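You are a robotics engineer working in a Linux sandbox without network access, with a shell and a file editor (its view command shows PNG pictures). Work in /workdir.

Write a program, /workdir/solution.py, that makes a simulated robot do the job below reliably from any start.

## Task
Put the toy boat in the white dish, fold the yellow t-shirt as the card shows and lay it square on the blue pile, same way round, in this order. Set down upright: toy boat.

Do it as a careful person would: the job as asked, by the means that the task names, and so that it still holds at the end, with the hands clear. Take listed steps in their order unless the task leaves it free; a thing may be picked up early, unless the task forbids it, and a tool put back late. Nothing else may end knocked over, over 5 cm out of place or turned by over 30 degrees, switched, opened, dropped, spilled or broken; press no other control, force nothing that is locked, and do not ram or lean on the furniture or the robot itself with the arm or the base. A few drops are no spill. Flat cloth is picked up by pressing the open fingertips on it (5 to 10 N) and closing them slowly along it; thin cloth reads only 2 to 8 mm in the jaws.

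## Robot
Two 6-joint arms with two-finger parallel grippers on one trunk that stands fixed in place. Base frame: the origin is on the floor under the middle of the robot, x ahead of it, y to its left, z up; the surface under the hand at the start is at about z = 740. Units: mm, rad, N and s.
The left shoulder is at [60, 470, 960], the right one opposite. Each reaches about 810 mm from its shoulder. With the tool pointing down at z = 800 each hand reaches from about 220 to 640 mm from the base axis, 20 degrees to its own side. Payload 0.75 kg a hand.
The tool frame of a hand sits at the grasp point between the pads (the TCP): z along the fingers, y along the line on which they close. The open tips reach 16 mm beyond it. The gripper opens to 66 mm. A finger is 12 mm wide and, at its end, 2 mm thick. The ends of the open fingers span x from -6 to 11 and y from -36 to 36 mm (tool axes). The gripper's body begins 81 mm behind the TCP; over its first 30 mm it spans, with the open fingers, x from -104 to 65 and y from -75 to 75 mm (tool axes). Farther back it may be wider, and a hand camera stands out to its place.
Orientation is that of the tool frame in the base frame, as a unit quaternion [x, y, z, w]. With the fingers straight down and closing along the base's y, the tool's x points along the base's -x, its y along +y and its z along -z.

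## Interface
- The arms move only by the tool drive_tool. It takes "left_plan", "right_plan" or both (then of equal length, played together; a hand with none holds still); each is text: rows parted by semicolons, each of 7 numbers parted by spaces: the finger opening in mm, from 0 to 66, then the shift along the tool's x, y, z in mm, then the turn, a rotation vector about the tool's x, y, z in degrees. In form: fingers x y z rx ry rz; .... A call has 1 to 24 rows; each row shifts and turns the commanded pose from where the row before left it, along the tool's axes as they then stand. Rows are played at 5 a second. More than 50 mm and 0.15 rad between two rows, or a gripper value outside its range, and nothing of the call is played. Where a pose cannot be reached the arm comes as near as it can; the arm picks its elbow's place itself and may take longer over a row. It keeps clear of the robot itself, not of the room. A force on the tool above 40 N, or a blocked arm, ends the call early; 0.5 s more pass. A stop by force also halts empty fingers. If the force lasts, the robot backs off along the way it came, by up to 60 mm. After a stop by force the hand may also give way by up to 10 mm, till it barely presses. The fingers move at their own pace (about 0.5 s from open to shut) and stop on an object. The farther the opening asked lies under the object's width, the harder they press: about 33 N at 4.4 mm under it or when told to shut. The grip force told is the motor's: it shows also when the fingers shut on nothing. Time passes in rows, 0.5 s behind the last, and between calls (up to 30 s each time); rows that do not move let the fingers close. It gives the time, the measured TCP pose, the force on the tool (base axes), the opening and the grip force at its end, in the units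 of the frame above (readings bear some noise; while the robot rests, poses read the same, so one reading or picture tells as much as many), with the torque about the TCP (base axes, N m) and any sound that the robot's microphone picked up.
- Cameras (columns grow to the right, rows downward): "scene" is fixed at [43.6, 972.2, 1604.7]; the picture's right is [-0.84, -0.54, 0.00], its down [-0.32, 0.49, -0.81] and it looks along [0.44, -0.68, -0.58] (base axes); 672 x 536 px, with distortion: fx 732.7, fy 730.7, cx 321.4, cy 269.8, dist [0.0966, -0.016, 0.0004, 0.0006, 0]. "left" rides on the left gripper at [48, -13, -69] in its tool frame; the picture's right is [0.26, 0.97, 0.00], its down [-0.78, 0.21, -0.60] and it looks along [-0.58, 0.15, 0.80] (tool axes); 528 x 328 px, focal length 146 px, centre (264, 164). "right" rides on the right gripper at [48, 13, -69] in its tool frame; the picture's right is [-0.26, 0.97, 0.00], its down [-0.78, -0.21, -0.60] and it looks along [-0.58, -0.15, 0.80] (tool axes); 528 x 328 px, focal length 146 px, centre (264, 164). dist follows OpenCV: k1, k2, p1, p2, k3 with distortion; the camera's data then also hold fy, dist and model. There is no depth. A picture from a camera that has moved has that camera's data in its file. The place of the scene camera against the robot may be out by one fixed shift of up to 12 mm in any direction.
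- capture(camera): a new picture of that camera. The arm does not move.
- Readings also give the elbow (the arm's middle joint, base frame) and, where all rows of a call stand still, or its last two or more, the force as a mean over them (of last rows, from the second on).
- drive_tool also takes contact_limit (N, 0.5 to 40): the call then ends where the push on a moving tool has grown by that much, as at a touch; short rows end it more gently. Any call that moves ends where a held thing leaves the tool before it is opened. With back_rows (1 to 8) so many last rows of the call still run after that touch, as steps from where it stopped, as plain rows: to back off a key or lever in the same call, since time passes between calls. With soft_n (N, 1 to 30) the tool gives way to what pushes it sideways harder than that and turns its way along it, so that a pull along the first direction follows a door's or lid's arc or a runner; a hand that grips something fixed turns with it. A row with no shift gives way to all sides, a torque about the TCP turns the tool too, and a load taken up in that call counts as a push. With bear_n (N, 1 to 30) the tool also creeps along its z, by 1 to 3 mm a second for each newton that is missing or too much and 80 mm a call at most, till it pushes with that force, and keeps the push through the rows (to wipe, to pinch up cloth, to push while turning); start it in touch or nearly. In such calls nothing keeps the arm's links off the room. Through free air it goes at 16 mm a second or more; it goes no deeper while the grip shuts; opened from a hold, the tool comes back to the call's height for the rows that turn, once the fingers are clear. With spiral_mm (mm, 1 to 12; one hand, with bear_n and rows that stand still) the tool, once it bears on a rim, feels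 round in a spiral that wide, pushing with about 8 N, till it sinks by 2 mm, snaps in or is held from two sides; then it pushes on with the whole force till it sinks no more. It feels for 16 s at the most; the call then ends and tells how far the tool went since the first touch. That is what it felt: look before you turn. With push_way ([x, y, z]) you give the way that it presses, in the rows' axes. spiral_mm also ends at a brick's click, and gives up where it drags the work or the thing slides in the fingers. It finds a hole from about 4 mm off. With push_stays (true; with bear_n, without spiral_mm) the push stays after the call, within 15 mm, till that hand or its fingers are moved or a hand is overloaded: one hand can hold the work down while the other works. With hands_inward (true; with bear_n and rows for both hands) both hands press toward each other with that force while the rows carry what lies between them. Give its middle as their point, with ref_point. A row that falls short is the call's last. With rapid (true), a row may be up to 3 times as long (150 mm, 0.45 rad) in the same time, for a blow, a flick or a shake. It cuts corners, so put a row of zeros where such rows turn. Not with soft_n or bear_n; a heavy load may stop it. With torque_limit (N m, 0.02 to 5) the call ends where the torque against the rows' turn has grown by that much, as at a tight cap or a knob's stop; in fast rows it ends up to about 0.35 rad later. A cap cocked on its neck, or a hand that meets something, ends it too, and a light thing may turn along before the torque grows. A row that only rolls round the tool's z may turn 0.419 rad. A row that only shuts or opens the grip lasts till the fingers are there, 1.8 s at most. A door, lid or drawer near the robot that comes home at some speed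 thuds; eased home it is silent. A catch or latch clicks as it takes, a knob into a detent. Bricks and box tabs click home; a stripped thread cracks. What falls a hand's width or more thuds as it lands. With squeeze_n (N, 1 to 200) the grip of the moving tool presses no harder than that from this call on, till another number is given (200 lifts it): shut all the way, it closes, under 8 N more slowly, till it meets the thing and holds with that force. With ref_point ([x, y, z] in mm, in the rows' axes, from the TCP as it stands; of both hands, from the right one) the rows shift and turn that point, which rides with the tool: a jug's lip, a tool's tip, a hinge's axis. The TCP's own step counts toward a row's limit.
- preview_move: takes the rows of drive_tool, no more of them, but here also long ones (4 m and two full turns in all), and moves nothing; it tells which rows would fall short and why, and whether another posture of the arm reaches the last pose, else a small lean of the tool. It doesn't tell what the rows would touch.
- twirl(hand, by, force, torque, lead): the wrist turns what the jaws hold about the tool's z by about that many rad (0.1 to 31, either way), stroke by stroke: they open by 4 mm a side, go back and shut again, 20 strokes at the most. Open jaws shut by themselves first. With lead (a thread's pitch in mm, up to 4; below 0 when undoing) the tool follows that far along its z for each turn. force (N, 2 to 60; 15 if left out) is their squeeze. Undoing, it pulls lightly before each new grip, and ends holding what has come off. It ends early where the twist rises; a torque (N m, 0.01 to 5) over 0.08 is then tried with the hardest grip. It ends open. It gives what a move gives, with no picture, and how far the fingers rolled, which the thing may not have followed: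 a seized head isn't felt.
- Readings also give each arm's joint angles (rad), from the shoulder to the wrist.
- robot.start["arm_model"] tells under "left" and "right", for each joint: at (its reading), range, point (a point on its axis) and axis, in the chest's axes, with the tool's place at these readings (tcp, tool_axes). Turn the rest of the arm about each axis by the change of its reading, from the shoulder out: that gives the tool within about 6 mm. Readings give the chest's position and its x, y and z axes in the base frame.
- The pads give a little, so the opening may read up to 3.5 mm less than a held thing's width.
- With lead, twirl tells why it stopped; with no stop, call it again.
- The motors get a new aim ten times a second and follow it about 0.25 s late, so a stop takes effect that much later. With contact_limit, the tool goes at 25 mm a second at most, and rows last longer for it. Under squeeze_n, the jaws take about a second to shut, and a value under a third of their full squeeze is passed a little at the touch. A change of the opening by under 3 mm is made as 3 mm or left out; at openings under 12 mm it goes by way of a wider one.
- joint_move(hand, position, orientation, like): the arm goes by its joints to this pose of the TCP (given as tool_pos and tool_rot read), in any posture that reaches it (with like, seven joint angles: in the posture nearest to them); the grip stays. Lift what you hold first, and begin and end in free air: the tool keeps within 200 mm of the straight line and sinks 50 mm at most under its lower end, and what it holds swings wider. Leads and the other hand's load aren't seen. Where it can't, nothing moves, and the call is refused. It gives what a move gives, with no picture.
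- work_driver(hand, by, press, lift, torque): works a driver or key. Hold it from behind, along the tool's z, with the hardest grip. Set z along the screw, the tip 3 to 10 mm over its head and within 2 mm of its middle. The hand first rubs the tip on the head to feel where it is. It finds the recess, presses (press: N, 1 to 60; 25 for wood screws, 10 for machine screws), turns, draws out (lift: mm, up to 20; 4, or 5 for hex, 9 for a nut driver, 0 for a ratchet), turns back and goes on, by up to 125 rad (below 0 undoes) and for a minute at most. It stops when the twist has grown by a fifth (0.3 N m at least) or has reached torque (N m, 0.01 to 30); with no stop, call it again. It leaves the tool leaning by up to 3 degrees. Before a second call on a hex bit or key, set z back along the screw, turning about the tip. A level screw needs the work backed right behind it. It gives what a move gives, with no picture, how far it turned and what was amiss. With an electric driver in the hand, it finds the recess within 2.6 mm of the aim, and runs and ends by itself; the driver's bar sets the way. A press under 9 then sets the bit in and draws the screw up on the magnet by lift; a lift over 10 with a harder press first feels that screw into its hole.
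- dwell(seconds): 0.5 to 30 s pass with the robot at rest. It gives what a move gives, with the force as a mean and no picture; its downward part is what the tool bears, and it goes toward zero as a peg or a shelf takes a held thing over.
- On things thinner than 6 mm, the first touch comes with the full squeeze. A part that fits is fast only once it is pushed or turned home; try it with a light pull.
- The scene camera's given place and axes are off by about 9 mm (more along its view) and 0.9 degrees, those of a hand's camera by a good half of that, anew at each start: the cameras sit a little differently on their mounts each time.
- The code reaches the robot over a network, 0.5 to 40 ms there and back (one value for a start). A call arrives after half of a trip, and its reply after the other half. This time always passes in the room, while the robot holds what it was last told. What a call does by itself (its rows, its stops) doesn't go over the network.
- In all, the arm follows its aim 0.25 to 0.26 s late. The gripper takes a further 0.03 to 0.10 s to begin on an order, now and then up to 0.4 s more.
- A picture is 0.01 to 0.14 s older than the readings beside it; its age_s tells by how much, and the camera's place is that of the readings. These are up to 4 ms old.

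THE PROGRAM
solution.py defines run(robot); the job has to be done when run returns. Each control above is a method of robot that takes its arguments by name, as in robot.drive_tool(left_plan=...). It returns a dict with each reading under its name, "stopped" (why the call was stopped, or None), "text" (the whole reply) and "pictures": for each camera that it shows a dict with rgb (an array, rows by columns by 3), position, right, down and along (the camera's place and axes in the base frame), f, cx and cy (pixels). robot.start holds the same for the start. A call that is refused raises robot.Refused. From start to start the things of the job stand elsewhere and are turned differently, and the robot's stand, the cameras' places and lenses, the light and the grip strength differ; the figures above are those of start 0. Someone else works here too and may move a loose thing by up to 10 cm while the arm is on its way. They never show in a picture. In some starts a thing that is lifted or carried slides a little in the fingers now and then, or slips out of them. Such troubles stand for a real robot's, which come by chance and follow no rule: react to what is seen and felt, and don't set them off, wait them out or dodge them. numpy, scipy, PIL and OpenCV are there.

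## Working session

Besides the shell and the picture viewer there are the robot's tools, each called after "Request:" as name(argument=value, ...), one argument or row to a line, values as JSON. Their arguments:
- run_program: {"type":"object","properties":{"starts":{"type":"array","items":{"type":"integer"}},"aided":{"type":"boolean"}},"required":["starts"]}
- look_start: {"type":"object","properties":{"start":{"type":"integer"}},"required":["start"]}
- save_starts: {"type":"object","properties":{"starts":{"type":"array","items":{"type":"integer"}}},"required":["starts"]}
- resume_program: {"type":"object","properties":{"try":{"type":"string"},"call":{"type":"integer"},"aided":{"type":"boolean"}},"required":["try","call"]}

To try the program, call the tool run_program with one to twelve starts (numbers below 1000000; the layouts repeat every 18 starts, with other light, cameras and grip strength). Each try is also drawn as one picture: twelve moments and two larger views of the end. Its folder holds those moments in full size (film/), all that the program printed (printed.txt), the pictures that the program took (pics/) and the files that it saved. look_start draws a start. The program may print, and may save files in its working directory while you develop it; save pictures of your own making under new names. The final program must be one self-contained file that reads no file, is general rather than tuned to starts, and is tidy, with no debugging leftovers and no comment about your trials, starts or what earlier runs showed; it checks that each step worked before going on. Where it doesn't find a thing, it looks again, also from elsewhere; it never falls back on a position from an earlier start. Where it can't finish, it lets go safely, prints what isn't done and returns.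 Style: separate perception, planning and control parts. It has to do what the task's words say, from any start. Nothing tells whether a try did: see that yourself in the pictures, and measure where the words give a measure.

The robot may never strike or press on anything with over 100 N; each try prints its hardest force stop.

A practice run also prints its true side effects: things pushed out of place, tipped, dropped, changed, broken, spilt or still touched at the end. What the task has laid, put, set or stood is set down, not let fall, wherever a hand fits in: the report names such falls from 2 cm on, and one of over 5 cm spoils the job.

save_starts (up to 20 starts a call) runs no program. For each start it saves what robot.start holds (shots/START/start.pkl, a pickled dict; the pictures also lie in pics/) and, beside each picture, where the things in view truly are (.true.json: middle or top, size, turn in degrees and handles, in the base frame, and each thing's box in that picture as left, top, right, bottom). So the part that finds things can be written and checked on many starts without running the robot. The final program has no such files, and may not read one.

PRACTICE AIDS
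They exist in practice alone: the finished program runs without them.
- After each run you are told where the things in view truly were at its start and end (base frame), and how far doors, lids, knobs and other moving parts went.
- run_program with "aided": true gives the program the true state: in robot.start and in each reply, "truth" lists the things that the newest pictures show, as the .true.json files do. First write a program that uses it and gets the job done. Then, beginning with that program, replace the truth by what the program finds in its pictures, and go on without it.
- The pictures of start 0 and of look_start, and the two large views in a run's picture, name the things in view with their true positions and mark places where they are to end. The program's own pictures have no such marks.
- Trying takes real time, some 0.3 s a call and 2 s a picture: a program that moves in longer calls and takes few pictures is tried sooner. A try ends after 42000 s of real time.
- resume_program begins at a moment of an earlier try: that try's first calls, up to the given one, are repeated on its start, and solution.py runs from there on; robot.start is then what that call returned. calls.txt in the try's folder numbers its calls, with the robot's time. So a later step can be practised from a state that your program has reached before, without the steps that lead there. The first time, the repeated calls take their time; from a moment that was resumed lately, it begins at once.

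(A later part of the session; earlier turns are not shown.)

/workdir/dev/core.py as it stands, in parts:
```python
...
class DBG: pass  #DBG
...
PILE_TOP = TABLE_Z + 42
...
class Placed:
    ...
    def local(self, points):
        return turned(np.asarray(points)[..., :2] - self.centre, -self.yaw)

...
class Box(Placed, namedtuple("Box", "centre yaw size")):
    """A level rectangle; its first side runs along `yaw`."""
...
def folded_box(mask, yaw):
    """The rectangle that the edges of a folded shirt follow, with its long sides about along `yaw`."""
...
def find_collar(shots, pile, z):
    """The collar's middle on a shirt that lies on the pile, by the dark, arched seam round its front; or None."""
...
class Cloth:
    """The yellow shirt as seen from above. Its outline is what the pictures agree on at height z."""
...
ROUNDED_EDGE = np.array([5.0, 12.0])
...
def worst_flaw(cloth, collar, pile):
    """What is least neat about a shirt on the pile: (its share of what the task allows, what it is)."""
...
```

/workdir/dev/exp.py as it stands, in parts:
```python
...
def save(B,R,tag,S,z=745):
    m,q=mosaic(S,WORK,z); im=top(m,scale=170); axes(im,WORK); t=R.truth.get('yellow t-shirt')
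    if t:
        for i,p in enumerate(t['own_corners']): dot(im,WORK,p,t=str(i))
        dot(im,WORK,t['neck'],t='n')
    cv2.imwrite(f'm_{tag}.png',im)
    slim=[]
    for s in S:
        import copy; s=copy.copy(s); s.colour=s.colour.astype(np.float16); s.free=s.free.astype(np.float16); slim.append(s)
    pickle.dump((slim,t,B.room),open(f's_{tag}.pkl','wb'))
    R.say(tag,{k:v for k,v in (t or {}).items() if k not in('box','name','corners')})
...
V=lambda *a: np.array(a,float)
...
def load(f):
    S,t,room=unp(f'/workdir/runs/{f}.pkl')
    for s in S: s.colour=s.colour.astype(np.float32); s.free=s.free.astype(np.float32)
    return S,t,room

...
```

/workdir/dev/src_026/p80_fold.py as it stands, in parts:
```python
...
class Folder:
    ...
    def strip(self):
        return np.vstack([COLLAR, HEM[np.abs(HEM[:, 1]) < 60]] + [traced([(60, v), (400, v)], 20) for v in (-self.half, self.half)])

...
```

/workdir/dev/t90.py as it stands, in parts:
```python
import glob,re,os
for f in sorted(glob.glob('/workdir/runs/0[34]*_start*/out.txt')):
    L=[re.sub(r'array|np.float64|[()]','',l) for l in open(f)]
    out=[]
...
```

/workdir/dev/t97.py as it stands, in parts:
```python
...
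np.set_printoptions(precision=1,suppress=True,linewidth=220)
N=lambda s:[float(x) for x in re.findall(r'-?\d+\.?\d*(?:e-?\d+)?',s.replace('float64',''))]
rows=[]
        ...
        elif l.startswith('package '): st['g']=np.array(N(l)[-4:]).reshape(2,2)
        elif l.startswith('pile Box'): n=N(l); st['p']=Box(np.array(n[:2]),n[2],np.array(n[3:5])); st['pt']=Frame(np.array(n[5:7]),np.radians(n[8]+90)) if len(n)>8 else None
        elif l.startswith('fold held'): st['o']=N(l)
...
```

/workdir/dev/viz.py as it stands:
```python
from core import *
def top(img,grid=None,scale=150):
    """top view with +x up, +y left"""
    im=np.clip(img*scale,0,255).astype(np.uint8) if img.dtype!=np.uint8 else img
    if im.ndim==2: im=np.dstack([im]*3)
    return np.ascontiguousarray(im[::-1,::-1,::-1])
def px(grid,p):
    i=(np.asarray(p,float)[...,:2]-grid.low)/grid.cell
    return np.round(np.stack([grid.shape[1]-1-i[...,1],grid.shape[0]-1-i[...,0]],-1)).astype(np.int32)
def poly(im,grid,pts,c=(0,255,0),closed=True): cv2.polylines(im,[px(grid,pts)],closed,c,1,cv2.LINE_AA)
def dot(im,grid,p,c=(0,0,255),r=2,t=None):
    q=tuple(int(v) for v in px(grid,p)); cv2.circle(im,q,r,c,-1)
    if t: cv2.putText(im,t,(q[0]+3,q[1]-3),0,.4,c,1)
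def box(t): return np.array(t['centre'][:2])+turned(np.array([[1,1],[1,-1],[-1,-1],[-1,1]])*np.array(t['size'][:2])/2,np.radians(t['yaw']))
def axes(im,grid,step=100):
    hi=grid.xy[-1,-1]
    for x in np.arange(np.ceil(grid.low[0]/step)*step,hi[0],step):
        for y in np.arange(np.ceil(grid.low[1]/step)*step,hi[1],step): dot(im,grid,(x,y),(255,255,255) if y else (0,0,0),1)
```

View /tmp/s.png

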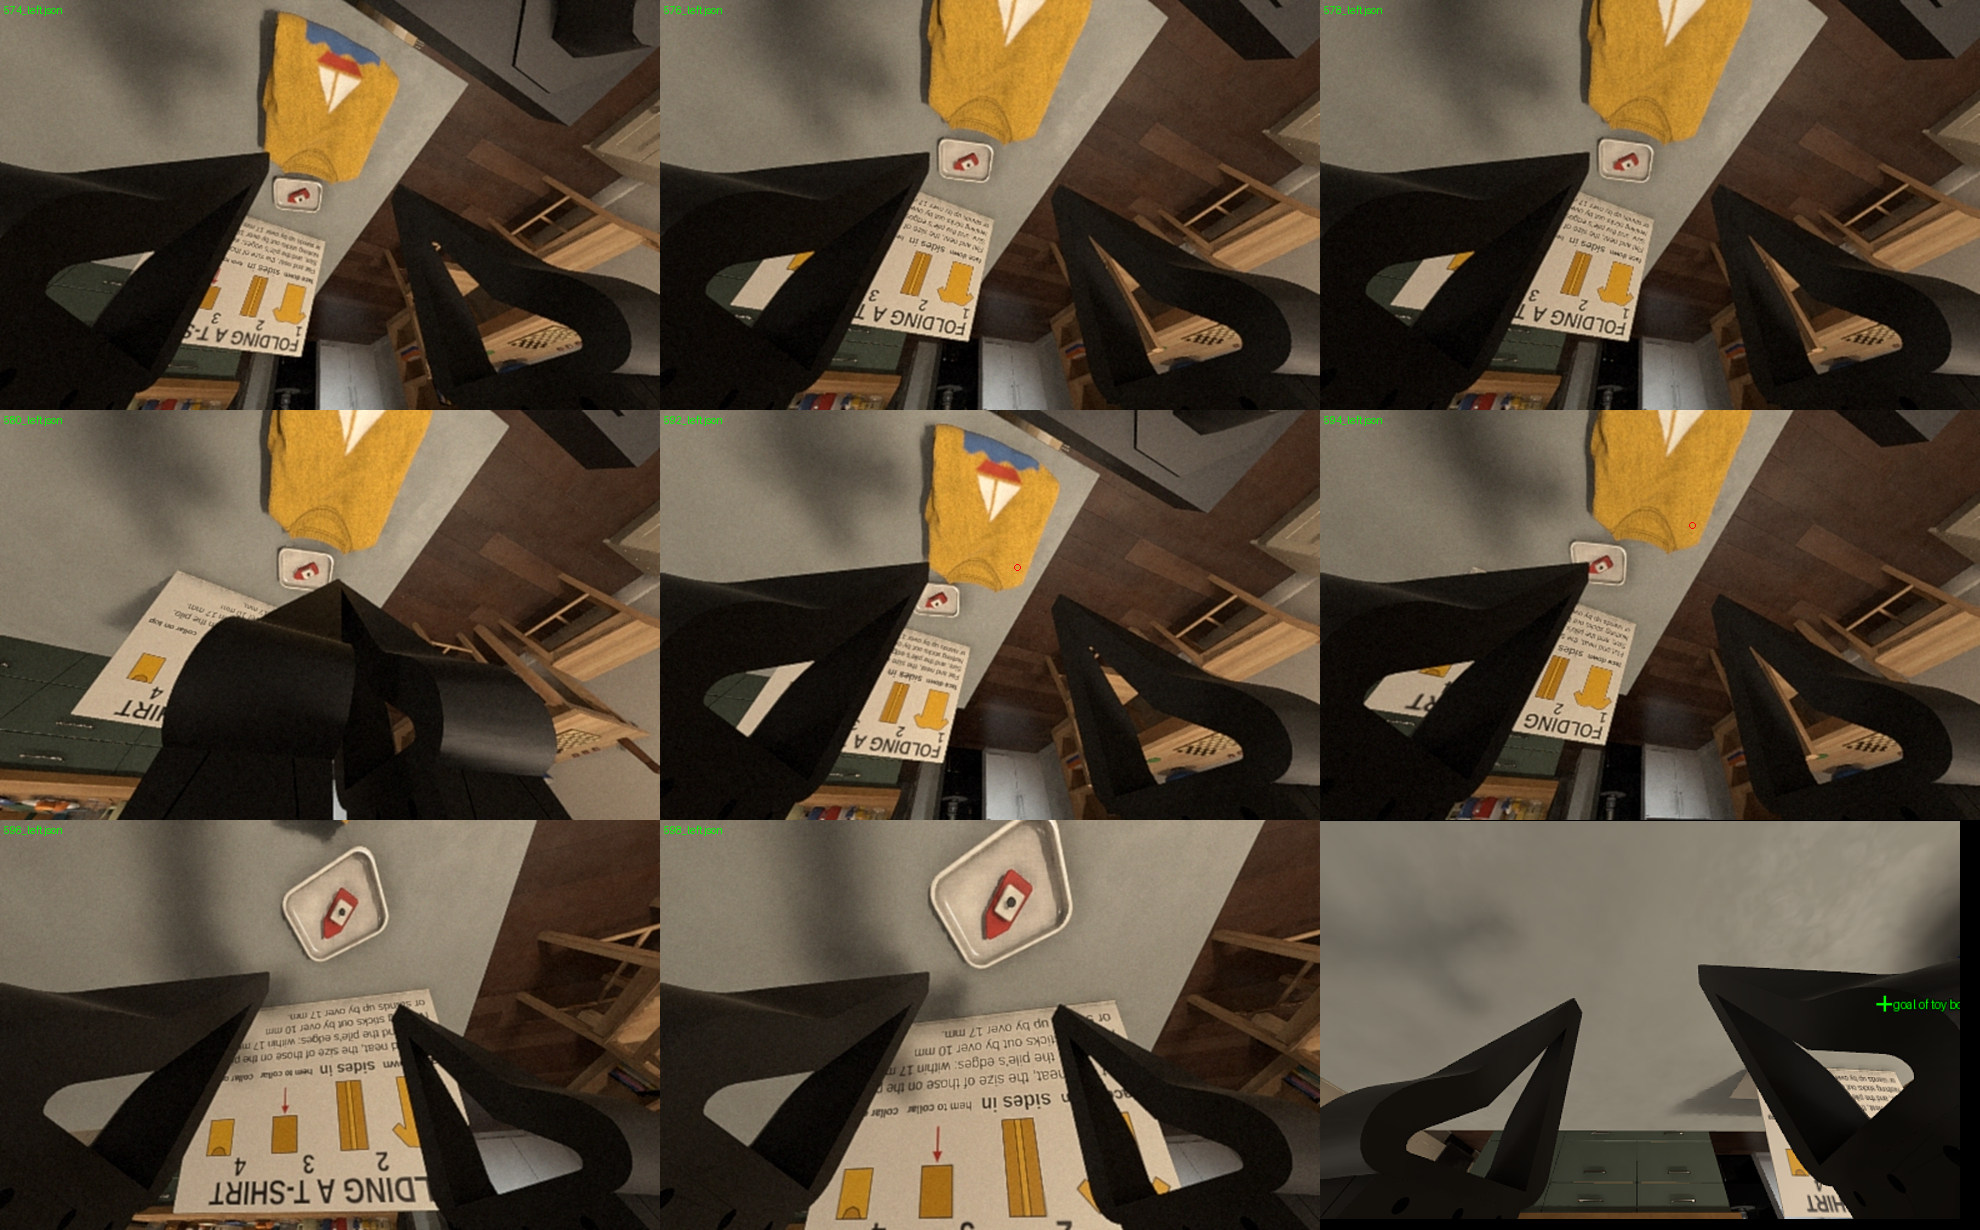

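```bash
cd /workdir/dev; cat > t94.py <<'E'
from exp import *
import glob,re,io,contextlib
np.set_printoptions(precision=0,suppress=True,linewidth=220)
DBG.show=lambda *a:None
rows=[]
for d in sorted(glob.glob('/workdir/runs/03[456]_start*')+glob.glob('/workdir/runs/042_start*')):
    pile=None; L=[re.sub(r'array|np.float64|[()]','',l) for l in open(d+'/out.txt')]
    for i,l in enumerate(L):
        if l.startswith('pile Box'):
            n=[float(x) for x in re.findall(r'-?\d+\.?\d*(?:e-?\d+)?',l)]
            if len(n)>=9: pile=Box(V(*n[:2]),n[2],V(*n[3:5])); tp=Box(V(*n[5:7]),np.radians(n[8]+90),V(229,189))
        m=re.search(r'\] (\d\dpile) ',l)
        if m and pile is not None and i+1<len(L) and L[i+1].startswith('  size'):
            S,t,room=load(d[14:]+'/s_'+m.group(1))
            with contextlib.redirect_stdout(io.StringIO()) as o:
                try: c=Cloth(S,room,PILE_TOP+16); w=worst_flaw(c,find_collar(S,room.pile,PILE_TOP+16),room.pile)
                except Mishap: continue
            pk=folded_box(c.mask,pile.yaw); q=tp.local(np.array(t['corners'])[:,:2]); u=np.sort(q[:,0]); v=np.sort(q[:,1])
            te=V(u[2:].mean()-114.5,-u[:2].mean()-114.5,v[2:].mean()-94.5,-v[:2].mean()-94.5)
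            oc=np.array(t['own_corners']); low=oc[oc[:,2].argmin()]
            print(d[14:],m.group(1),'share %.2f'%w[0],'seen size',pk.size-pile.size-ROUNDED_EDGE,'true size',V(te[0]+te[1],te[2]+te[3]),'far/near/l/r',te,'top',t['top_z']-782,'low',tp.local(low[:2]),low[2]-782,o.getvalue()[o.getvalue().rfind('['):].strip(),flush=True)
            rows.append((d,w[0],pk.size-pile.size-ROUNDED_EDGE,te,t['top_z']-782))
pickle.dump(rows,open('rows94.pkl','wb'))
E
timeout 570 python3 t94.py
```

```text
034_start101 13pile share 0.66 seen size [ 1. 14.] true size [-29.  -9.] far/near/l/r [-23.  -6.   3. -11.] top 31.0 low [84. 37.] 1.0 [56. 55.  9. 66. 64.]
034_start101 32pile share 0.62 seen size [-10.   2.] true size [-38. -12.] far/near/l/r [-30.  -8. -13.   1.] top 35.0 low [ 49. -72.] 1.0 [39. 51. 42. 32. 62.]
034_start102 13pile share 0.46 seen size [-5.  4.] true size [-40.  -1.] far/near/l/r [-27. -13.  -3.   2.] top 31.0 low [ 63. -42.] 9.0 [21. 25. 46. 42. 31.]
034_start102 31pile share 0.52 seen size [-13.  -2.] true size [-43.  -2.] far/near/l/r [-26. -17.   3.  -5.] top 33.0 low [ 70. -46.] 1.0 [52. 32. 24. 26. 29.]
034_start104 22pile share 0.75 seen size [-11.  -4.] true size [-53.  -4.] far/near/l/r [-44.  -9.   1.  -6.] top 30.0 low [105.  40.] 2.0 [43. 75.  5. 40.  9.]
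034_start105 13pile share 0.81 seen size [-6.  3.] true size [-40.  -8.] far/near/l/r [-29. -11.  -9.   1.] top 31.0 low [80. 37.] 1.0 [25. 43. 17. 81. 51.]
034_start105 35pile share 0.53 seen size [-7. 13.] true size [-37.   7.] far/near/l/r [-22. -15.  10.  -2.] top 34.0 low [60. 61.] 1.0 [53. 34.  0. 43. 27.]
034_start106 15pile share 1.55 seen size [-11.  -4.] true size [-29. -14.] far/near/l/r [ -3. -26.   5. -19.] top 37.0 low [118.  60.] -2.0 [ 44.  57.   4.  49. 155.]
034_start106 32pile share 0.49 seen size [-12.  -7.] true size [-30. -13.] far/near/l/r [ -7. -23.   1. -13.] top 34.0 low [100.  62.] 6.0 [49. 49.  2. 42. 34.]
034_start90 13pile share 0.51 seen size [ -3. -11.] true size [-34. -17.] far/near/l/r [-23. -11.  -2. -15.] top 33.0 low [ 49. -20.] 10.0 [45. 38. 34. 51. 22.]
034_start90 37pile share 1.03 seen size [-11. -12.] true size [-35. -18.] far/near/l/r [-14. -22.   5. -23.] top 33.0 low [ 78. -44.] 9.0 [ 47.  60.  58.  31. 103.]
034_start91 13pile share 0.62 seen size [7. 9.] true size [-29.  -1.] far/near/l/r [-22.  -7.  -4.   3.] top 31.0 low [80. 16.] 4.0 [34. 60. 29. 62.  1.]
034_start93 13pile share 1.13 seen size [ 0. -4.] true size [-20. -25.] far/near/l/r [-10. -10. -17.  -8.] top 36.0 low [ 71. -28.] 1.0 [ 17.  66.  39.  81. 113.]
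034_start93 34pile share 0.69 seen size [ 1. -6.] true size [-20. -20.] far/near/l/r [-32.  12. -17.  -2.] top 32.0 low [-13. -11.] 4.0 [25. 69. 24. 53. 31.]
034_start95 13pile share 0.89 seen size [-3. -0.] true size [-30. -16.] far/near/l/r [-17. -13. -10.  -6.] top 35.0 low [ 56. -66.] 5.0 [10. 40.  7. 50. 89.]
034_start97 13pile share 1.18 seen size [-8. -1.] true size [-40. -19.] far/near/l/r [-19. -21.  -7. -11.] top 32.0 low [114.  44.] 5.0 [ 34.  28.  15.  38. 118.]
034_start98 13pile share 0.77 seen size [ 6. -6.] true size [-28. -23.] far/near/l/r [-29.   1.  -4. -19.] top 31.0 low [65. 25.] 4.0 [25. 62. 24. 77. 62.]
034_start98 32pile share 0.68 seen size [ 2. 11.] true size [-43.   1.] far/near/l/r [-23. -20.   2.  -0.] top 28.0 low [108.  46.] 4.0 [42. 23. 10. 68. 66.]
035_start108 13pile share 0.68 seen size [-6. 11.] true size [-36.  -1.] far/near/l/r [-22. -14.   3.  -5.] top 31.0 low [ 73. -64.] 2.0 [43. 32. 20. 68. 46.]
035_start108 14pile share 1.24 seen size [-9. 16.] true size [-16. -26.] far/near/l/r [ -0. -16. -10. -17.] top 33.0 low [ 73. -63.] 1.0 [ 65.  55.  14.  48. 124.]
035_start108 15pile share 0.96 seen size [-8. 16.] true size [-42.   6.] far/near/l/r [-23. -19.   3.   3.] top 36.0 low [ 70. -89.] 2.0 [65. 60.  2. 96. 43.]
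035_start108 16pile share 0.83 seen size [-7. 21.] true size [-42.   5.] far/near/l/r [-27. -15.  10.  -5.] top 34.0 low [ 72. -85.] 2.0 [83. 55. 29. 73. 26.]
035_start108 33pile share 0.44 seen size [-0.  5.] true size [-24.  -8.] far/near/l/r [-12. -12.  -4.  -4.] top 28.0 low [ 77. -41.] 4.0 [21. 44. 11. 28. 42.]
035_start110 13pile share 0.52 seen size [ -1. -12.] true size [-28. -25.] far/near/l/r [-11. -17.  -9. -17.] top 32.0 low [112.  57.] 3.0 [49. 35. 52. 27. 26.]
035_start110 14pile share 1.39 seen size [ -7. -11.] true size [-31. -27.] far/near/l/r [-11. -21.   2. -29.] top 43.0 low [113.  58.] 3.0 [ 43.  71.  65.  26. 139.]
035_start110 15pile share 0.67 seen size [-13.   1.] true size [-40. -14.] far/near/l/r [-19. -21. -14.  -0.] top 46.0 low [111.  52.] 4.0 [51. 60. 50. 50. 67.]
035_start110 16pile share 0.45 seen size [-11.   8.] true size [-31. -23.] far/near/l/r [-14. -17. -10. -13.] top 37.0 low [109.  67.] 4.0 [45. 37. 16. 38.  1.]
035_start110 36pile share 1.05 seen size [-7. -9.] true size [-28. -22.] far/near/l/r [ -9. -19. -20.  -2.] top 34.0 low [97. 35.] 6.0 [ 36.  62.  62.  43. 105.]
035_start110 37pile share 0.60 seen size [-11.  -2.] true size [-36. -11.] far/near/l/r [-16. -19. -13.   2.] top 49.0 low [98. 39.] 6.0 [45. 52. 60. 40. 17.]
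035_start111 13pile share 1.08 seen size [ -4. -24.] true size [-15. -38.] far/near/l/r [ -8.  -7. -39.   1.] top 36.0 low [93. 28.] 4.0 [ 98. 108.  72.  39.  15.]
035_start111 14pile share 1.14 seen size [ -9. -19.] true size [-19. -44.] far/near/l/r [-10. -10. -50.   6.] top 38.0 low [94. 27.] 5.0 [ 75. 114.  77.  30.  40.]
035_start111 15pile share 0.99 seen size [ -5. -22.] true size [-13. -38.] far/near/l/r [ -4.  -9. -37.  -2.] top 39.0 low [95. 33.] 4.0 [88. 99. 50. 38. 35.]
035_start113 15pile share 1.25 seen size [-17.  -1.] true size [-48. -15.] far/near/l/r [-22. -25.  -8.  -7.] top 35.0 low [33.  6.] 6.0 [ 69.  40.  40.  50. 125.]
035_start113 16pile share 1.37 seen size [-17.  -2.] true size [-48. -15.] far/near/l/r [-22. -25.  -8.  -7.] top 35.0 low [33.  6.] 6.0 [ 69.  40.  43.  47. 137.]
035_start113 17pile share 0.90 seen size [-18.  -1.] true size [-53. -10.] far/near/l/r [-23. -29. -24.  14.] top 44.0 low [ 38. -10.] 4.0 [70. 90. 29. 65. 13.]
035_start113 18pile share 0.75 seen size [-15.   4.] true size [-58.  -1.] far/near/l/r [-30. -28. -12.  11.] top 38.0 low [38. -9.] 5.0 [61. 65.  3. 75. 48.]
035_start115 13pile share 0.92 seen size [-12.  -5.] true size [-39. -18.] far/near/l/r [ -7. -32.   3. -21.] top 32.0 low [114.  37.] 8.0 [49. 66. 39. 26. 92.]
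035_start115 14pile share 0.92 seen size [-12.  -5.] true size [-39. -18.] far/near/l/r [ -7. -32.   3. -21.] top 32.0 low [114.  37.] 8.0 [48. 66. 38. 30. 92.]
035_start115 15pile share 0.66 seen size [-12.  -0.] true size [-47.  -7.] far/near/l/r [-15. -32.  -1.  -6.] top 44.0 low [112.  24.] 5.0 [48. 66. 14. 52. 13.]
035_start116 13pile share 1.27 seen size [-13.  -5.] true size [-25. -25.] far/near/l/r [  3. -28.  -5. -21.] top 32.0 low [107.  50.] 4.0 [ 52.  68.  51.  43. 127.]
035_start116 14pile share 1.26 seen size [-12.  -5.] true size [-25. -25.] far/near/l/r [  3. -28.  -5. -21.] top 32.0 low [107.  50.] 4.0 [ 47.  68.  52.  39. 126.]
035_start116 15pile share 1.07 seen size [-21. -11.] true size [-41. -17.] far/near/l/r [ -3. -38. -13.  -3.] top 44.0 low [104.  43.] 1.0 [ 82. 107.  42.  56.  61.]
035_start116 16pile share 0.98 seen size [-13.  -4.] true size [-37. -16.] far/near/l/r [ -0. -37.  -7.  -9.] top 41.0 low [54. -1.] 3.0 [50. 98.  7. 43. 49.]
035_start117 13pile share 1.35 seen size [-11.  -0.] true size [-29. -18.] far/near/l/r [ -8. -21.  -6. -12.] top 31.0 low [90. 46.] 3.0 [ 44.  38.   9.  60. 135.]
035_start117 14pile share 1.37 seen size [-11.  -1.] true size [-29. -18.] far/near/l/r [ -8. -21.  -6. -12.] top 31.0 low [90. 46.] 3.0 [ 45.  37.   7.  59. 137.]
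035_start117 15pile share 0.62 seen size [-15.   3.] true size [-49. -11.] far/near/l/r [-23. -26.  -7.  -4.] top 47.0 low [91. 43.] 3.0 [62. 55. 44. 61.  9.]
035_start117 38pile share 1.13 seen size [-4.  0.] true size [-20. -22.] far/near/l/r [ -4. -17. -10. -13.] top 37.0 low [93. 34.] 5.0 [ 15.  54.  91.  29. 113.]
035_start117 39pile share 0.58 seen size [-6.  3.] true size [-38.  -7.] far/near/l/r [-20. -18.  -3.  -4.] top 49.0 low [92. 41.] 4.0 [22. 31. 58. 32.  8.]
035_start118 13pile share 1.11 seen size [-2. -4.] true size [-25. -12.] far/near/l/r [-14. -11.   1. -13.] top 34.0 low [68. 67.] 3.0 [ 18.  53. 110.  29. 111.]
035_start118 14pile share 1.08 seen size [-2. -4.] true size [-25. -12.] far/near/l/r [-14. -11.   1. -13.] top 34.0 low [68. 67.] 3.0 [ 18.  53. 108.  27.  60.]
035_start118 15pile share 0.70 seen size [-1. -6.] true size [-26. -14.] far/near/l/r [-15. -11.  -5.  -8.] top 38.0 low [68. 66.] 2.0 [24. 32. 70. 29.  2.]
035_start118 39pile share 0.99 seen size [ 8. 13.] true size [-20. -17.] far/near/l/r [-32.  12.   1. -19.] top 30.0 low [ 25. -75.] 5.0 [50. 81.  4. 99. 48.]
035_start118 40pile share 0.92 seen size [ 3. 13.] true size [-22. -12.] far/near/l/r [-36.  14.  -5.  -7.] top 34.0 low [52. 63.] 5.0 [53. 84. 11. 92. 11.]
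035_start121 14pile share 1.78 seen size [-4. 13.] true size [-18. -26.] far/near/l/r [  5. -23.  -6. -21.] top 29.0 low [ 86. -63.] 1.0 [ 53.  66.  27.  72. 178.]
035_start121 15pile share 1.78 seen size [-4. 14.] true size [-18. -26.] far/near/l/r [  5. -23.  -6. -21.] top 29.0 low [ 86. -63.] 1.0 [ 54.  69.  32.  71. 178.]
035_start121 16pile share 0.79 seen size [-14.  15.] true size [-46.  -6.] far/near/l/r [-21. -25.  -7.   1.] top 51.0 low [ 89. -83.] 1.0 [61. 79. 52. 37.  2.]
035_start125 13pile share 0.83 seen size [-14.  -6.] true size [-34. -21.] far/near/l/r [-11. -23.   2. -23.] top 35.0 low [ 55. -71.] 1.0 [58. 75. 60. 83. 69.]
035_start125 14pile share 0.99 seen size [-10.  -6.] true size [-34. -22.] far/near/l/r [ -9. -25.  -4. -18.] top 38.0 low [ 52. -73.] 0.0 [39. 77. 76. 63. 99.]
035_start125 15pile share 0.82 seen size [-12.  -5.] true size [-33. -21.] far/near/l/r [-10. -23.   8. -29.] top 37.0 low [ 57. -67.] 1.0 [49. 71. 26. 82.  2.]
036_start126 13pile share 0.46 seen size [-5. -3.] true size [-31.  -9.] far/near/l/r [-14. -17.   6. -15.] top 31.0 low [45.  1.] 6.0 [21. 24.  7. 40. 46.]
036_start126 14pile share 0.38 seen size [-3. -4.] true size [-31.  -7.] far/near/l/r [-14. -17.  -1.  -7.] top 30.0 low [43.  1.] 6.0 [18. 21. 17. 38. 18.]
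036_start126 31pile share 0.80 seen size [ -2. -13.] true size [-26. -19.] far/near/l/r [-19.  -7.  -1. -18.] top 30.0 low [ 63. -31.] 6.0 [50. 44. 26. 23. 80.]
036_start126 32pile share 0.40 seen size [ -2. -10.] true size [-26. -18.] far/near/l/r [-21.  -5.  -4. -14.] top 30.0 low [ 64. -33.] 5.0 [40. 32.  2. 28. 19.]
036_start127 13pile share 0.75 seen size [-4. -3.] true size [-30. -28.] far/near/l/r [-23.  -7.   0. -29.] top 41.0 low [93.  3.] 7.0 [18. 75.  0. 45. 38.]
036_start127 14pile share 0.85 seen size [-6. -1.] true size [-45.  -7.] far/near/l/r [-42.  -3.  -1.  -6.] top 38.0 low [92. -3.] 7.0 [23. 85. 41. 33. 33.]
036_start127 35pile share 0.72 seen size [ -2. -18.] true size [-25. -20.] far/near/l/r [-20.  -5.  -2. -19.] top 36.0 low [71. 32.] 1.0 [72. 60. 41. 44.  4.]
036_start128 13pile share 1.05 seen size [ 3. -6.] true size [-15. -26.] far/near/l/r [-11.  -4.   2. -27.] top 32.0 low [68. 74.] 1.0 [ 25.  42.   1.  52. 105.]
036_start128 14pile share 0.58 seen size [ 5. -2.] true size [-16. -19.] far/near/l/r [-14.  -2.  -8. -11.] top 29.0 low [76. 71.] 1.0 [22. 28. 44. 58. 21.]
036_start128 29pile share 1.23 seen size [-10.  -6.] true size [-26. -13.] far/near/l/r [ -8. -18.   5. -19.] top 32.0 low [ 67. -46.] 5.0 [ 42.  59.  47.  37. 123.]
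036_start128 30pile share 0.66 seen size [-7. -1.] true size [-27.  -5.] far/near/l/r [-11. -15.   5. -11.] top 31.0 low [ 55. -65.] 1.0 [27. 42.  3. 35. 66.]
036_start130 17pile share inf seen size [-9. 13.] true size [-36. -14.] far/near/l/r [-27.  -9. -12.  -3.] top 49.0 low [104.  51.] 1.0 [52. 80. 14. 90. inf]
036_start131 13pile share 0.43 seen size [-8. -2.] true size [-41.  -4.] far/near/l/r [-30. -11.   2.  -6.] top 35.0 low [84. 42.] 2.0 [33. 24. 11. 43. 36.]
036_start131 14pile share 0.76 seen size [-5. -2.] true size [-34. -13.] far/near/l/r [-26.  -8.   0. -13.] top 33.0 low [ 60. -55.] 1.0 [22. 35. 36. 38. 76.]
036_start131 32pile share 0.49 seen size [5. 9.] true size [-26.   2.] far/near/l/r [-15. -11.  -2.   5.] top 36.0 low [85. 61.] 5.0 [37. 49. 13. 33. 13.]
036_start132 13pile share 0.42 seen size [ 4. -1.] true size [-23.  -8.] far/near/l/r [-27.   4.   2. -10.] top 33.0 low [ 40. -33.] 2.0 [16. 42. 22. 37.  0.]
036_start132 14pile share 0.52 seen size [5. 3.] true size [-26.  -4.] far/near/l/r [-33.   7.   2.  -7.] top 32.0 low [ 34. -34.] 1.0 [19. 52. 48. 48. 52.]
036_start132 32pile share 0.47 seen size [-3.  5.] true size [-30.   3.] far/near/l/r [-15. -15.  -2.   4.] top 35.0 low [ 49. -78.] 2.0 [20. 36.  5. 47.  3.]
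036_start133 13pile share 0.37 seen size [-9.  4.] true size [-40. -13.] far/near/l/r [-27. -13.  -5.  -8.] top 30.0 low [ 75. -64.] 5.0 [37. 30. 25. 36. 24.]
036_start133 14pile share 1.17 seen size [-9.  3.] true size [-43. -11.] far/near/l/r [-34.  -9. -15.   4.] top 28.0 low [ 65. -90.] 2.0 [ 36.  84. 117.  36.  48.]
036_start137 13pile share 1.11 seen size [-2.  9.] true size [-28.  -7.] far/near/l/r [-15. -13.   6. -13.] top 28.0 low [94. 64.] 5.0 [ 37.  42.  27.  58. 111.]
036_start137 14pile share 0.45 seen size [6. 5.] true size [-26.  -8.] far/near/l/r [-17.  -9.  -2.  -6.] top 29.0 low [93. 61.] 4.0 [24. 30.  3. 45. 30.]
036_start137 31pile share 0.31 seen size [ 6. -6.] true size [ -5. -30.] far/near/l/r [  3.  -8. -14. -16.] top 32.0 low [74. 33.] 5.0 [24. 25. 16. 31. 23.]
036_start138 13pile share 0.50 seen size [-5.  9.] true size [-25. -13.] far/near/l/r [-17.  -7.  -8.  -5.] top 33.0 low [75. 53.] 1.0 [35. 37. 36. 50. 24.]
036_start138 14pile share 0.42 seen size [-3.  6.] true size [-20. -17.] far/near/l/r [-14.  -7. -13.  -4.] top 33.0 low [78. 47.] 1.0 [25. 37. 13. 42.  9.]
036_start138 34pile share 0.56 seen size [3. 9.] true size [-22.  -8.] far/near/l/r [-11. -11. -12.   4.] top 33.0 low [65. 78.] 5.0 [37. 56. 29. 33. 42.]
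036_start140 13pile share 0.80 seen size [ -6. -20.] true size [-30. -18.] far/near/l/r [-10. -20. -11.  -7.] top 32.0 low [ 50. -68.] 3.0 [80. 61. 58. 39. 43.]
036_start140 14pile share 0.65 seen size [  4. -16.] true size [-31. -10.] far/near/l/r [-12. -19.  -4.  -6.] top 32.0 low [105.  28.] 3.0 [65. 50. 32. 33. 16.]
036_start140 42pile share 0.88 seen size [ -3. -22.] true size [-26. -15.] far/near/l/r [-12. -14. -12.  -3.] top 35.0 low [88. 41.] 4.0 [88. 62. 46. 86. 31.]
036_start141 13pile share 0.51 seen size [ 8. -3.] true size [-19. -14.] far/near/l/r [-17.  -2.   1. -15.] top 39.0 low [ 33. -45.] 2.0 [31. 38. 37. 51. 35.]
036_start141 14pile share 0.72 seen size [14.  0.] true size [-17.  -4.] far/near/l/r [-20.   3.  -2.  -2.] top 36.0 low [ 29. -50.] 1.0 [57. 65.  1. 72. 26.]
036_start141 29pile share 0.34 seen size [-4.  2.] true size [-34.  -7.] far/near/l/r [-26.  -8.   1.  -8.] top 35.0 low [16. 10.] 4.0 [17. 26. 32. 34.  9.]
036_start142 13pile share 0.67 seen size [ -1. -17.] true size [-38. -25.] far/near/l/r [-27. -11.  -7. -18.] top 33.0 low [109.  56.] 9.0 [67. 42.  7. 28. 55.]
036_start142 14pile share 0.77 seen size [ -0. -19.] true size [-31. -31.] far/near/l/r [-21. -11. -17. -14.] top 31.0 low [44. 13.] 9.0 [77. 41. 39. 20. 23.]
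036_start142 35pile share 0.84 seen size [ -7. -10.] true size [-31. -17.] far/near/l/r [-10. -21. -15.  -2.] top 28.0 low [22. -5.] 7.0 [42. 54. 79. 33. 84.]
036_start142 36pile share 0.81 seen size [-2. -7.] true size [-30. -14.] far/near/l/r [-10. -20. -12.  -3.] top 28.0 low [23. -3.] 6.0 [27. 35. 81. 33. 19.]
042_start169 14pile share 0.39 seen size [-10.   7.] true size [-39.  -5.] far/near/l/r [-23. -16.   6. -10.] top 29.0 low [83. 22.] 3.0 [39. 39. 21. 32. 23.]
042_start170 13pile share 0.49 seen size [-6.  4.] true size [-32. -10.] far/near/l/r [-18. -14.  -5.  -4.] top 28.0 low [112.  56.] 8.0 [26. 31. 49. 37. 12.]
042_start171 16pile share 0.92 seen size [-2. 23.] true size [-38.  17.] far/near/l/r [-33.  -4.   4.  13.] top 32.0 low [54. 83.] 4.0 [92. 58. 32. 26. 74.]
042_start171 17pile share 1.07 seen size [-7. 27.] true size [-42.  14.] far/near/l/r [-35.  -7.  10.   5.] top 37.0 low [ 51. 103.] -5.0 [107.  92.  33.  33.  16.]
042_start173 13pile share 0.74 seen size [-14.  -1.] true size [-43.  -5.] far/near/l/r [-39.  -4.   5.  -9.] top 30.0 low [89. 39.] 5.0 [54. 74.  7. 37. 42.]
042_start175 13pile share 0.62 seen size [-2. 15.] true size [-33.   9.] far/near/l/r [-16. -16.   5.   4.] top 27.0 low [ 73. -62.] 2.0 [62. 44. 26. 29. 27.]
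042_start176 14pile share 0.51 seen size [-6.  5.] true size [-29.  -4.] far/near/l/r [-14. -15. -10.   6.] top 32.0 low [75. 58.] 1.0 [25. 42. 51. 33. 41.]
042_start179 13pile share 0.39 seen size [-2.  6.] true size [-28.  -7.] far/near/l/r [-14. -15.   2. -10.] top 31.0 low [97. 78.] 2.0 [24. 23.  7. 39.  0.]
042_start183 14pile share inf seen size [26.  1.] true size [ 14. -48.] far/near/l/r [ 51. -37. -31. -17.] top 51.0 low [186.  23.] -36.0 [103. 122.  23. 156.  inf]
042_start184 13pile share 0.70 seen size [-10.   9.] true size [-34.   4.] far/near/l/r [-18. -15.  -2.   6.] top 34.0 low [94. 93.] -18.0 [38. 31. 14. 70. 30.]
042_start185 13pile share 0.52 seen size [-9.  9.] true size [-51.   3.] far/near/l/r [-25. -26.  -1.   4.] top 32.0 low [ 70. -79.] 1.0 [36. 48. 52. 37. 43.]
042_start220 14pile share 1.53 seen size [ 5. 10.] true size [-50.  16.] far/near/l/r [-48.  -2.  -3.  19.] top 31.0 low [59. 70.] 3.0 [ 41.  58.  34.  69. 153.]
042_start220 15pile share 0.67 seen size [10. 13.] true size [-27.   7.] far/near/l/r [-28.   0. -12.  19.] top 30.0 low [58. 81.] 3.0 [50. 66. 37. 67. 38.]
```

```bash
cd /workdir; ls; cmp solution.py dev/final_045.py && echo same; wc solution.py; ls dev/src; wc -l dev/src/*.py; ls runs | tail -20
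```

```text
dev
pics
runs
shots
solution.py
start0
same
  2470  13920 119979 solution.py
p00_head.py
p10_kin.py
p20_control.py
p30_calib.py
p40_see.py
p45_find.py
p47_shirt.py
p50_plan.py
p55_clothplan.py
p60_job.py
p70_cloth.py
p75_spread.py
p80_fold.py
p85_stack.py
    34 dev/src/p00_head.py
   226 dev/src/p10_kin.py
   160 dev/src/p20_control.py
   111 dev/src/p30_calib.py
   119 dev/src/p40_see.py
   216 dev/src/p45_find.py
   211 dev/src/p47_shirt.py
   248 dev/src/p50_plan.py
   278 dev/src/p55_clothplan.py
   221 dev/src/p60_job.py
   176 dev/src/p70_cloth.py
   148 dev/src/p75_spread.py
   145 dev/src/p80_fold.py
   231 dev/src/p85_stack.py
  2524 total
042_start179
042_start183
042_start184
042_start185
042_start202
042_start220
043_start202
044_start202
045_start230
045_start231
045_start232
045_start233
045_start234
045_start235
045_start236
045_start237
045_start238
045_start239
045_start240
045_start241
```

```bash
cd /workdir/dev; cat src/p85_stack.py
```

```text
# ======================================================================================
# The job: onto the pile
# ======================================================================================

BOTH_FLAPS = 6.0


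class Stacker:
    """Turns the folded shirt over onto the pile.

    A pile that the right hand can't reach is slid nearer for that time; `home` is where it stood.
    """

    def __init__(self, bench, hands):
        self.bench, self.hands, self.arms = bench, hands, bench.arms
        self.home = None

    def view(self, box):
        return [shot for u in (-50, 45) for shot in self.bench.look({"left": at_height(box.world((u, 0)), PILE_TOP)}, 390, box.yaw)]

    def find_pile(self, covered=False):
        """Measures the pile from straight above, with the yellow shirt if that covers it."""
        pile = self.bench.room.pile
        for _ in range(3):
            shots = self.view(pile)
            mask = blue_mask(shots, PILE_TOP - 6)
            if covered:
                mask |= yellow_mask(shots, PILE_TOP + 16) & (pile.distance(CLOTH.xy) < 60)
            if CLOTH.area(largest(mask)) < 15000:
                raise Trouble("the pile can't be seen")
            seen, pile = pile, folded_box(largest(mask), pile.yaw)
            print('pile', pile, DBG.R.truth.get('folded blue t-shirt', {}).get('centre'), DBG.R.truth.get('folded blue t-shirt', {}).get('yaw'))  #DBG
            if norm(seen.centre - pile.centre) < 20:
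                break
        self.bench.room = self.bench.room._replace(pile=pile)

    def push_pile(self, place):
        """Slides the pile sideways along the table."""
        arms, room = self.arms, self.bench.room
        self.home = self.home or room.pile
        first, last = pushing_poses(room.pile, place)
        self.bench.travel({"left": moved(first, UP * 90)}, {"left": OPEN})
        arms.move(Leg({"left": moved(first, UP * 6)}, step=25))
        arms.settle(["left"], tries=1)
        arms.move(Leg({"left": first}), Leg({"left": last}, step=10))
        print('pushed', room.pile.local(place.centre), arms.tip('left') - tip_of(last), arms.force['left'])  #DBG
        back = moved(last, unit(first.p - last.p) * 26)
        arms.move(Leg({"left": back}, step=20), Leg({"left": moved(back, UP * 100)}))
        self.bench.room = room._replace(pile=place)

    def fetch_pile(self, paths, covered=False):
        self.find_pile(covered)
        for _ in range(3):
            pile = self.bench.room.pile
            place = plan_pile_place(pile, paths)
            if norm(place.centre - pile.centre) < 7:
                return
            self.push_pile(place._replace(centre=place.world((0, -10))))
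            self.find_pile(covered)

    def return_pile(self):
        for slack in (15, 30):
            if self.home is not None and abs(self.bench.room.pile.local(self.home.centre)[1]) > slack:
                self.push_pile(self.home)
                self.find_pile(covered=True)

    def take_fold(self, package, grasps):
        """Pinches the fold; a hand that has only the outer layer takes it again, farther in.

        Gives where the hands hold it: the thicker pinch has gathered more of the package's length.
        """
        hands, opening = self.hands, self.arms.opening
        for least in (BOTH_FLAPS, BOTH_FLAPS, 0.8 * BOTH_FLAPS):
            hands.pinch(grasps, 60)
            hands.carry(hands.shift(UP * 30, 12))
            print('fold held', self.arms.opening)  #DBG
            thin = [hand for hand in HANDS if opening[hand] < least]
            if not thin:
                gathered = {hand: np.clip(2.3 * (opening[hand] - opening[other(hand)]), -5, 5) for hand in HANDS}
                return {hand: inside(grasps[hand], gathered[hand]).point for hand in HANDS}
            hands.carry(hands.shift(-UP * 26, 12))
            hands.release(thin, opening=50)
            grasps = {hand: grasp._replace(point=grasp.point + turned((-5, 10 * MIRROR[hand]), package.yaw) * (hand in thin))
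                      for hand, grasp in grasps.items()}
        raise Mishap("the fingers catch only the fold's outer layer")

    def turn_over(self, collar, package, grasps):
        """Lifts the package by its fold, and lays it collar first so that its underside comes up."""
        hands = self.hands
        self.fetch_pile(laying_paths(collar, {hand: grasp.point for hand, grasp in grasps.items()}))
        pile = self.bench.room.pile
        paths = drawn_in(pile, laying_paths(collar, self.take_fold(package, grasps)))
        (first, _, height), span = (paths["left"][0] + paths["right"][0]) / 2, (paths["left"] - paths["right"])[0, 1]
        hands.carry(hands.pair(package, 0, span, TABLE_Z + height - 45, 22), hands.pair(package, -30, span, PILE_TOP + height, 22))
        print('hanging', self.arms.opening); DBG.stage('hang')  #DBG
        hands.carry(hands.pair(pile, first - 20, span, PILE_TOP + height + 20, 34),
                    hands.leg({hand: over_pile(pile, paths[hand][0]) for hand in HANDS}, 12))
        trim = hands.true_up()
        DBG.scene('over'); DBG.stage('ov')  #DBG
        for k, (step, share) in enumerate(((12, 1.0), (22, 0.7), (22, 0.3), (14, 0.0)), 1):
            hands.carry(hands.leg({hand: over_pile(pile, paths[hand][k]) + share * trim[hand] for hand in HANDS}, step))
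            DBG.stage('lay')  #DBG
            print('  lay', *[self.arms.tip(h) - over_pile(pile, paths[h][k]) for h in HANDS])  #DBG
        self.arms.settle(HANDS, 5.0, 1)
        print('laid', *[(self.arms.tip(h) - hands.tips[h], self.arms.opening[h]) for h in HANDS])  #DBG
        hands.release(opening=24, away=dict.fromkeys(HANDS, turned((-14, 0), pile.yaw)))

    def pat(self):
        """Presses the shirt smooth with spread fingertips; between presses they rise high, as the stretched arm sags."""
        pile = self.bench.room.pile
        poses = [tip_pose(at_height(pile.world((u, v * (-1) ** row)), PILE_TOP + 9), tool_axes(pile.yaw))
                 for row, u in enumerate((55, 15, -22, -56, -88)) for v in (43, -43)]
        self.bench.travel({"left": moved(poses[0], UP * 85)}, {"left": 50.0})
        for pose in poses:
            above = {"left": moved(pose, UP * 85)}
            self.arms.move(Leg(above), Leg(), Leg({"left": pose}, step=22), Leg(rows=2), Leg(above, step=30))

    def inspect(self):
        """The shirt on the pile, and the middle of its collar."""
        pile = self.bench.room.pile
        shots = self.view(pile)
        cloth = Cloth(shots, self.bench.room, PILE_TOP + 16)
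        DBG.show('pile', cloth, [], [traced(np.vstack([b.corners(), b.corners()[:1]])) for b in (pile,)])  #DBG
        return cloth, find_collar(shots, pile, PILE_TOP + 16)

    def draw_collar(self, collar, aside):
        """Draws the shirt's top layer sideways by the shoulder that leads."""
        hands, pile = self.hands, self.bench.room.pile
        shoulder = collar + turned((-34, np.copysign(62, aside)), pile.yaw)
        hands.pinch({"left": Grasp(shoulder, pile.yaw + np.pi)}, 26, PILE_TOP + 4)
        hands.carry(hands.shift(UP * 14, 8), hands.shift(at_height(turned((0.2 * abs(aside), aside + 3), pile.yaw), 0), 8))
        self.arms.settle(["left"], tries=1)
        hands.release(opening=20)

    def neaten(self):
        """Smooths the shirt and brings its collar to the middle; gives the worst flaw that is left."""
        pile = self.bench.room.pile
        for again in (True, False):
            self.pat()
            cloth, collar = self.inspect()
            flaw = worst_flaw(cloth, collar, pile)
            if again and DBG.neaten(self, collar): continue  #DBG
            if not again or collar is None or flaw[0] < 0.6 or abs(pile.local(collar)[1]) < 13:
                return flaw
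            self.draw_collar(collar, np.clip(-0.85 * pile.local(collar)[1], -24, 24))

    def unfold(self):
        """Lifts the folded shirt off the pile by both shoulders, and lays it out face down."""
        self.fetch_pile({hand: np.array([(115, -60 * MIRROR[hand], TABLE_Z - PILE_TOP)]) for hand in HANDS}, covered=True)
        hands, pile, (cloth, _) = self.hands, self.bench.room.pile, self.inspect()
        spreader = Spreader(self.bench, hands)
        hands.pinch({hand: Grasp(cloth.farthest(turned((1, -MIRROR[hand]), pile.yaw), band=30), pile.yaw + np.pi)
                     for hand in HANDS}, z=PILE_TOP + 4)
        span = hands.span() + 10
        hands.carry(hands.shift(at_height(turned((-70, 0), pile.yaw), 160)), hands.shift(at_height(turned((-40, 0), pile.yaw), 140)))
        spreader.hang_up(span)
        spreader.lay_open(span)

    def clear(self):
        """Takes the shirt off the pile, in an orderly way if it lies there whole."""
        hands = self.hands
        for orderly in (True, False, False, False):
            pile = self.bench.room.pile
            yellow = CLOTH.depth(yellow_mask(self.view(pile), PILE_TOP + 10)) > 14
            on_pile = yellow & (pile.distance(CLOTH.xy) < -22)
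            if not on_pile.any():
                break
            try:
                if orderly and CLOTH.area(on_pile) > 10000:
                    self.unfold()
                else:
                    point = CLOTH.xy.reshape(-1, 2)[CLOTH.depth(on_pile).argmax()]
                    hands.pinch({"left": Grasp(point, pile.yaw + np.pi)}, 36, PILE_TOP)
                    hands.carry(hands.shift(UP * 120, 25), hands.leg({"left": at_height(pile.world((0, -40)), TABLE_Z + 470)}))
            except Mishap as mishap:
                print("Trying again:", mishap)
            hands.put_down()
        self.find_pile()
        self.return_pile()


# ======================================================================================
# The whole job
# ======================================================================================

PATIENCE_S = 1700.0


def fold_and_stack(bench, boat_job):
    """Spreads, folds and stacks the shirt. Starts over until it is neat, at first with a margin for what isn't seen."""
    hands = ClothHands(bench)
    stacker = Stacker(bench, hands)
    try:
        while True:
            try:
                frame = Spreader(bench, hands).run()
                boat_job.run()
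                stacker.turn_over(*Folder(bench, hands, frame).run())
                share, flaw = stacker.neaten()
            except Mishap as mishap:
                share, flaw = np.inf, str(mishap)
                hands.put_down()
            share = DBG.judge(share, flaw)  #DBG
            if share <= np.interp(bench.arms.time / PATIENCE_S, [0.2, 1.0], [0.72, 1.0]):
                return
            if bench.arms.time > PATIENCE_S:
                raise Trouble(flaw)
            print("Folding the shirt again:", flaw)
            stacker.clear()
    finally:
        hands.put_down()
        stacker.return_pile()


def run(robot):
    bench = Bench(robot)
    DBG.bench = bench  #DBG
    undone = "the toy boat is not in the dish and the t-shirt is not folded"
    try:
        boat_job = BoatJob(bench, bench.survey())
        DBG.surveyed()  #DBG
        boat_job.run()
        undone = "the t-shirt does not lie neatly on the pile"
        fold_and_stack(bench, boat_job)
        undone = "the toy boat does not stand in the dish"
        boat_job.check()
        print("Done.")
    except (Trouble, robot.Refused) as trouble:
        print(f"Not done: {undone} ({trouble}).")
        DBG.trace()  #DBG
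    bench.withdraw()
```

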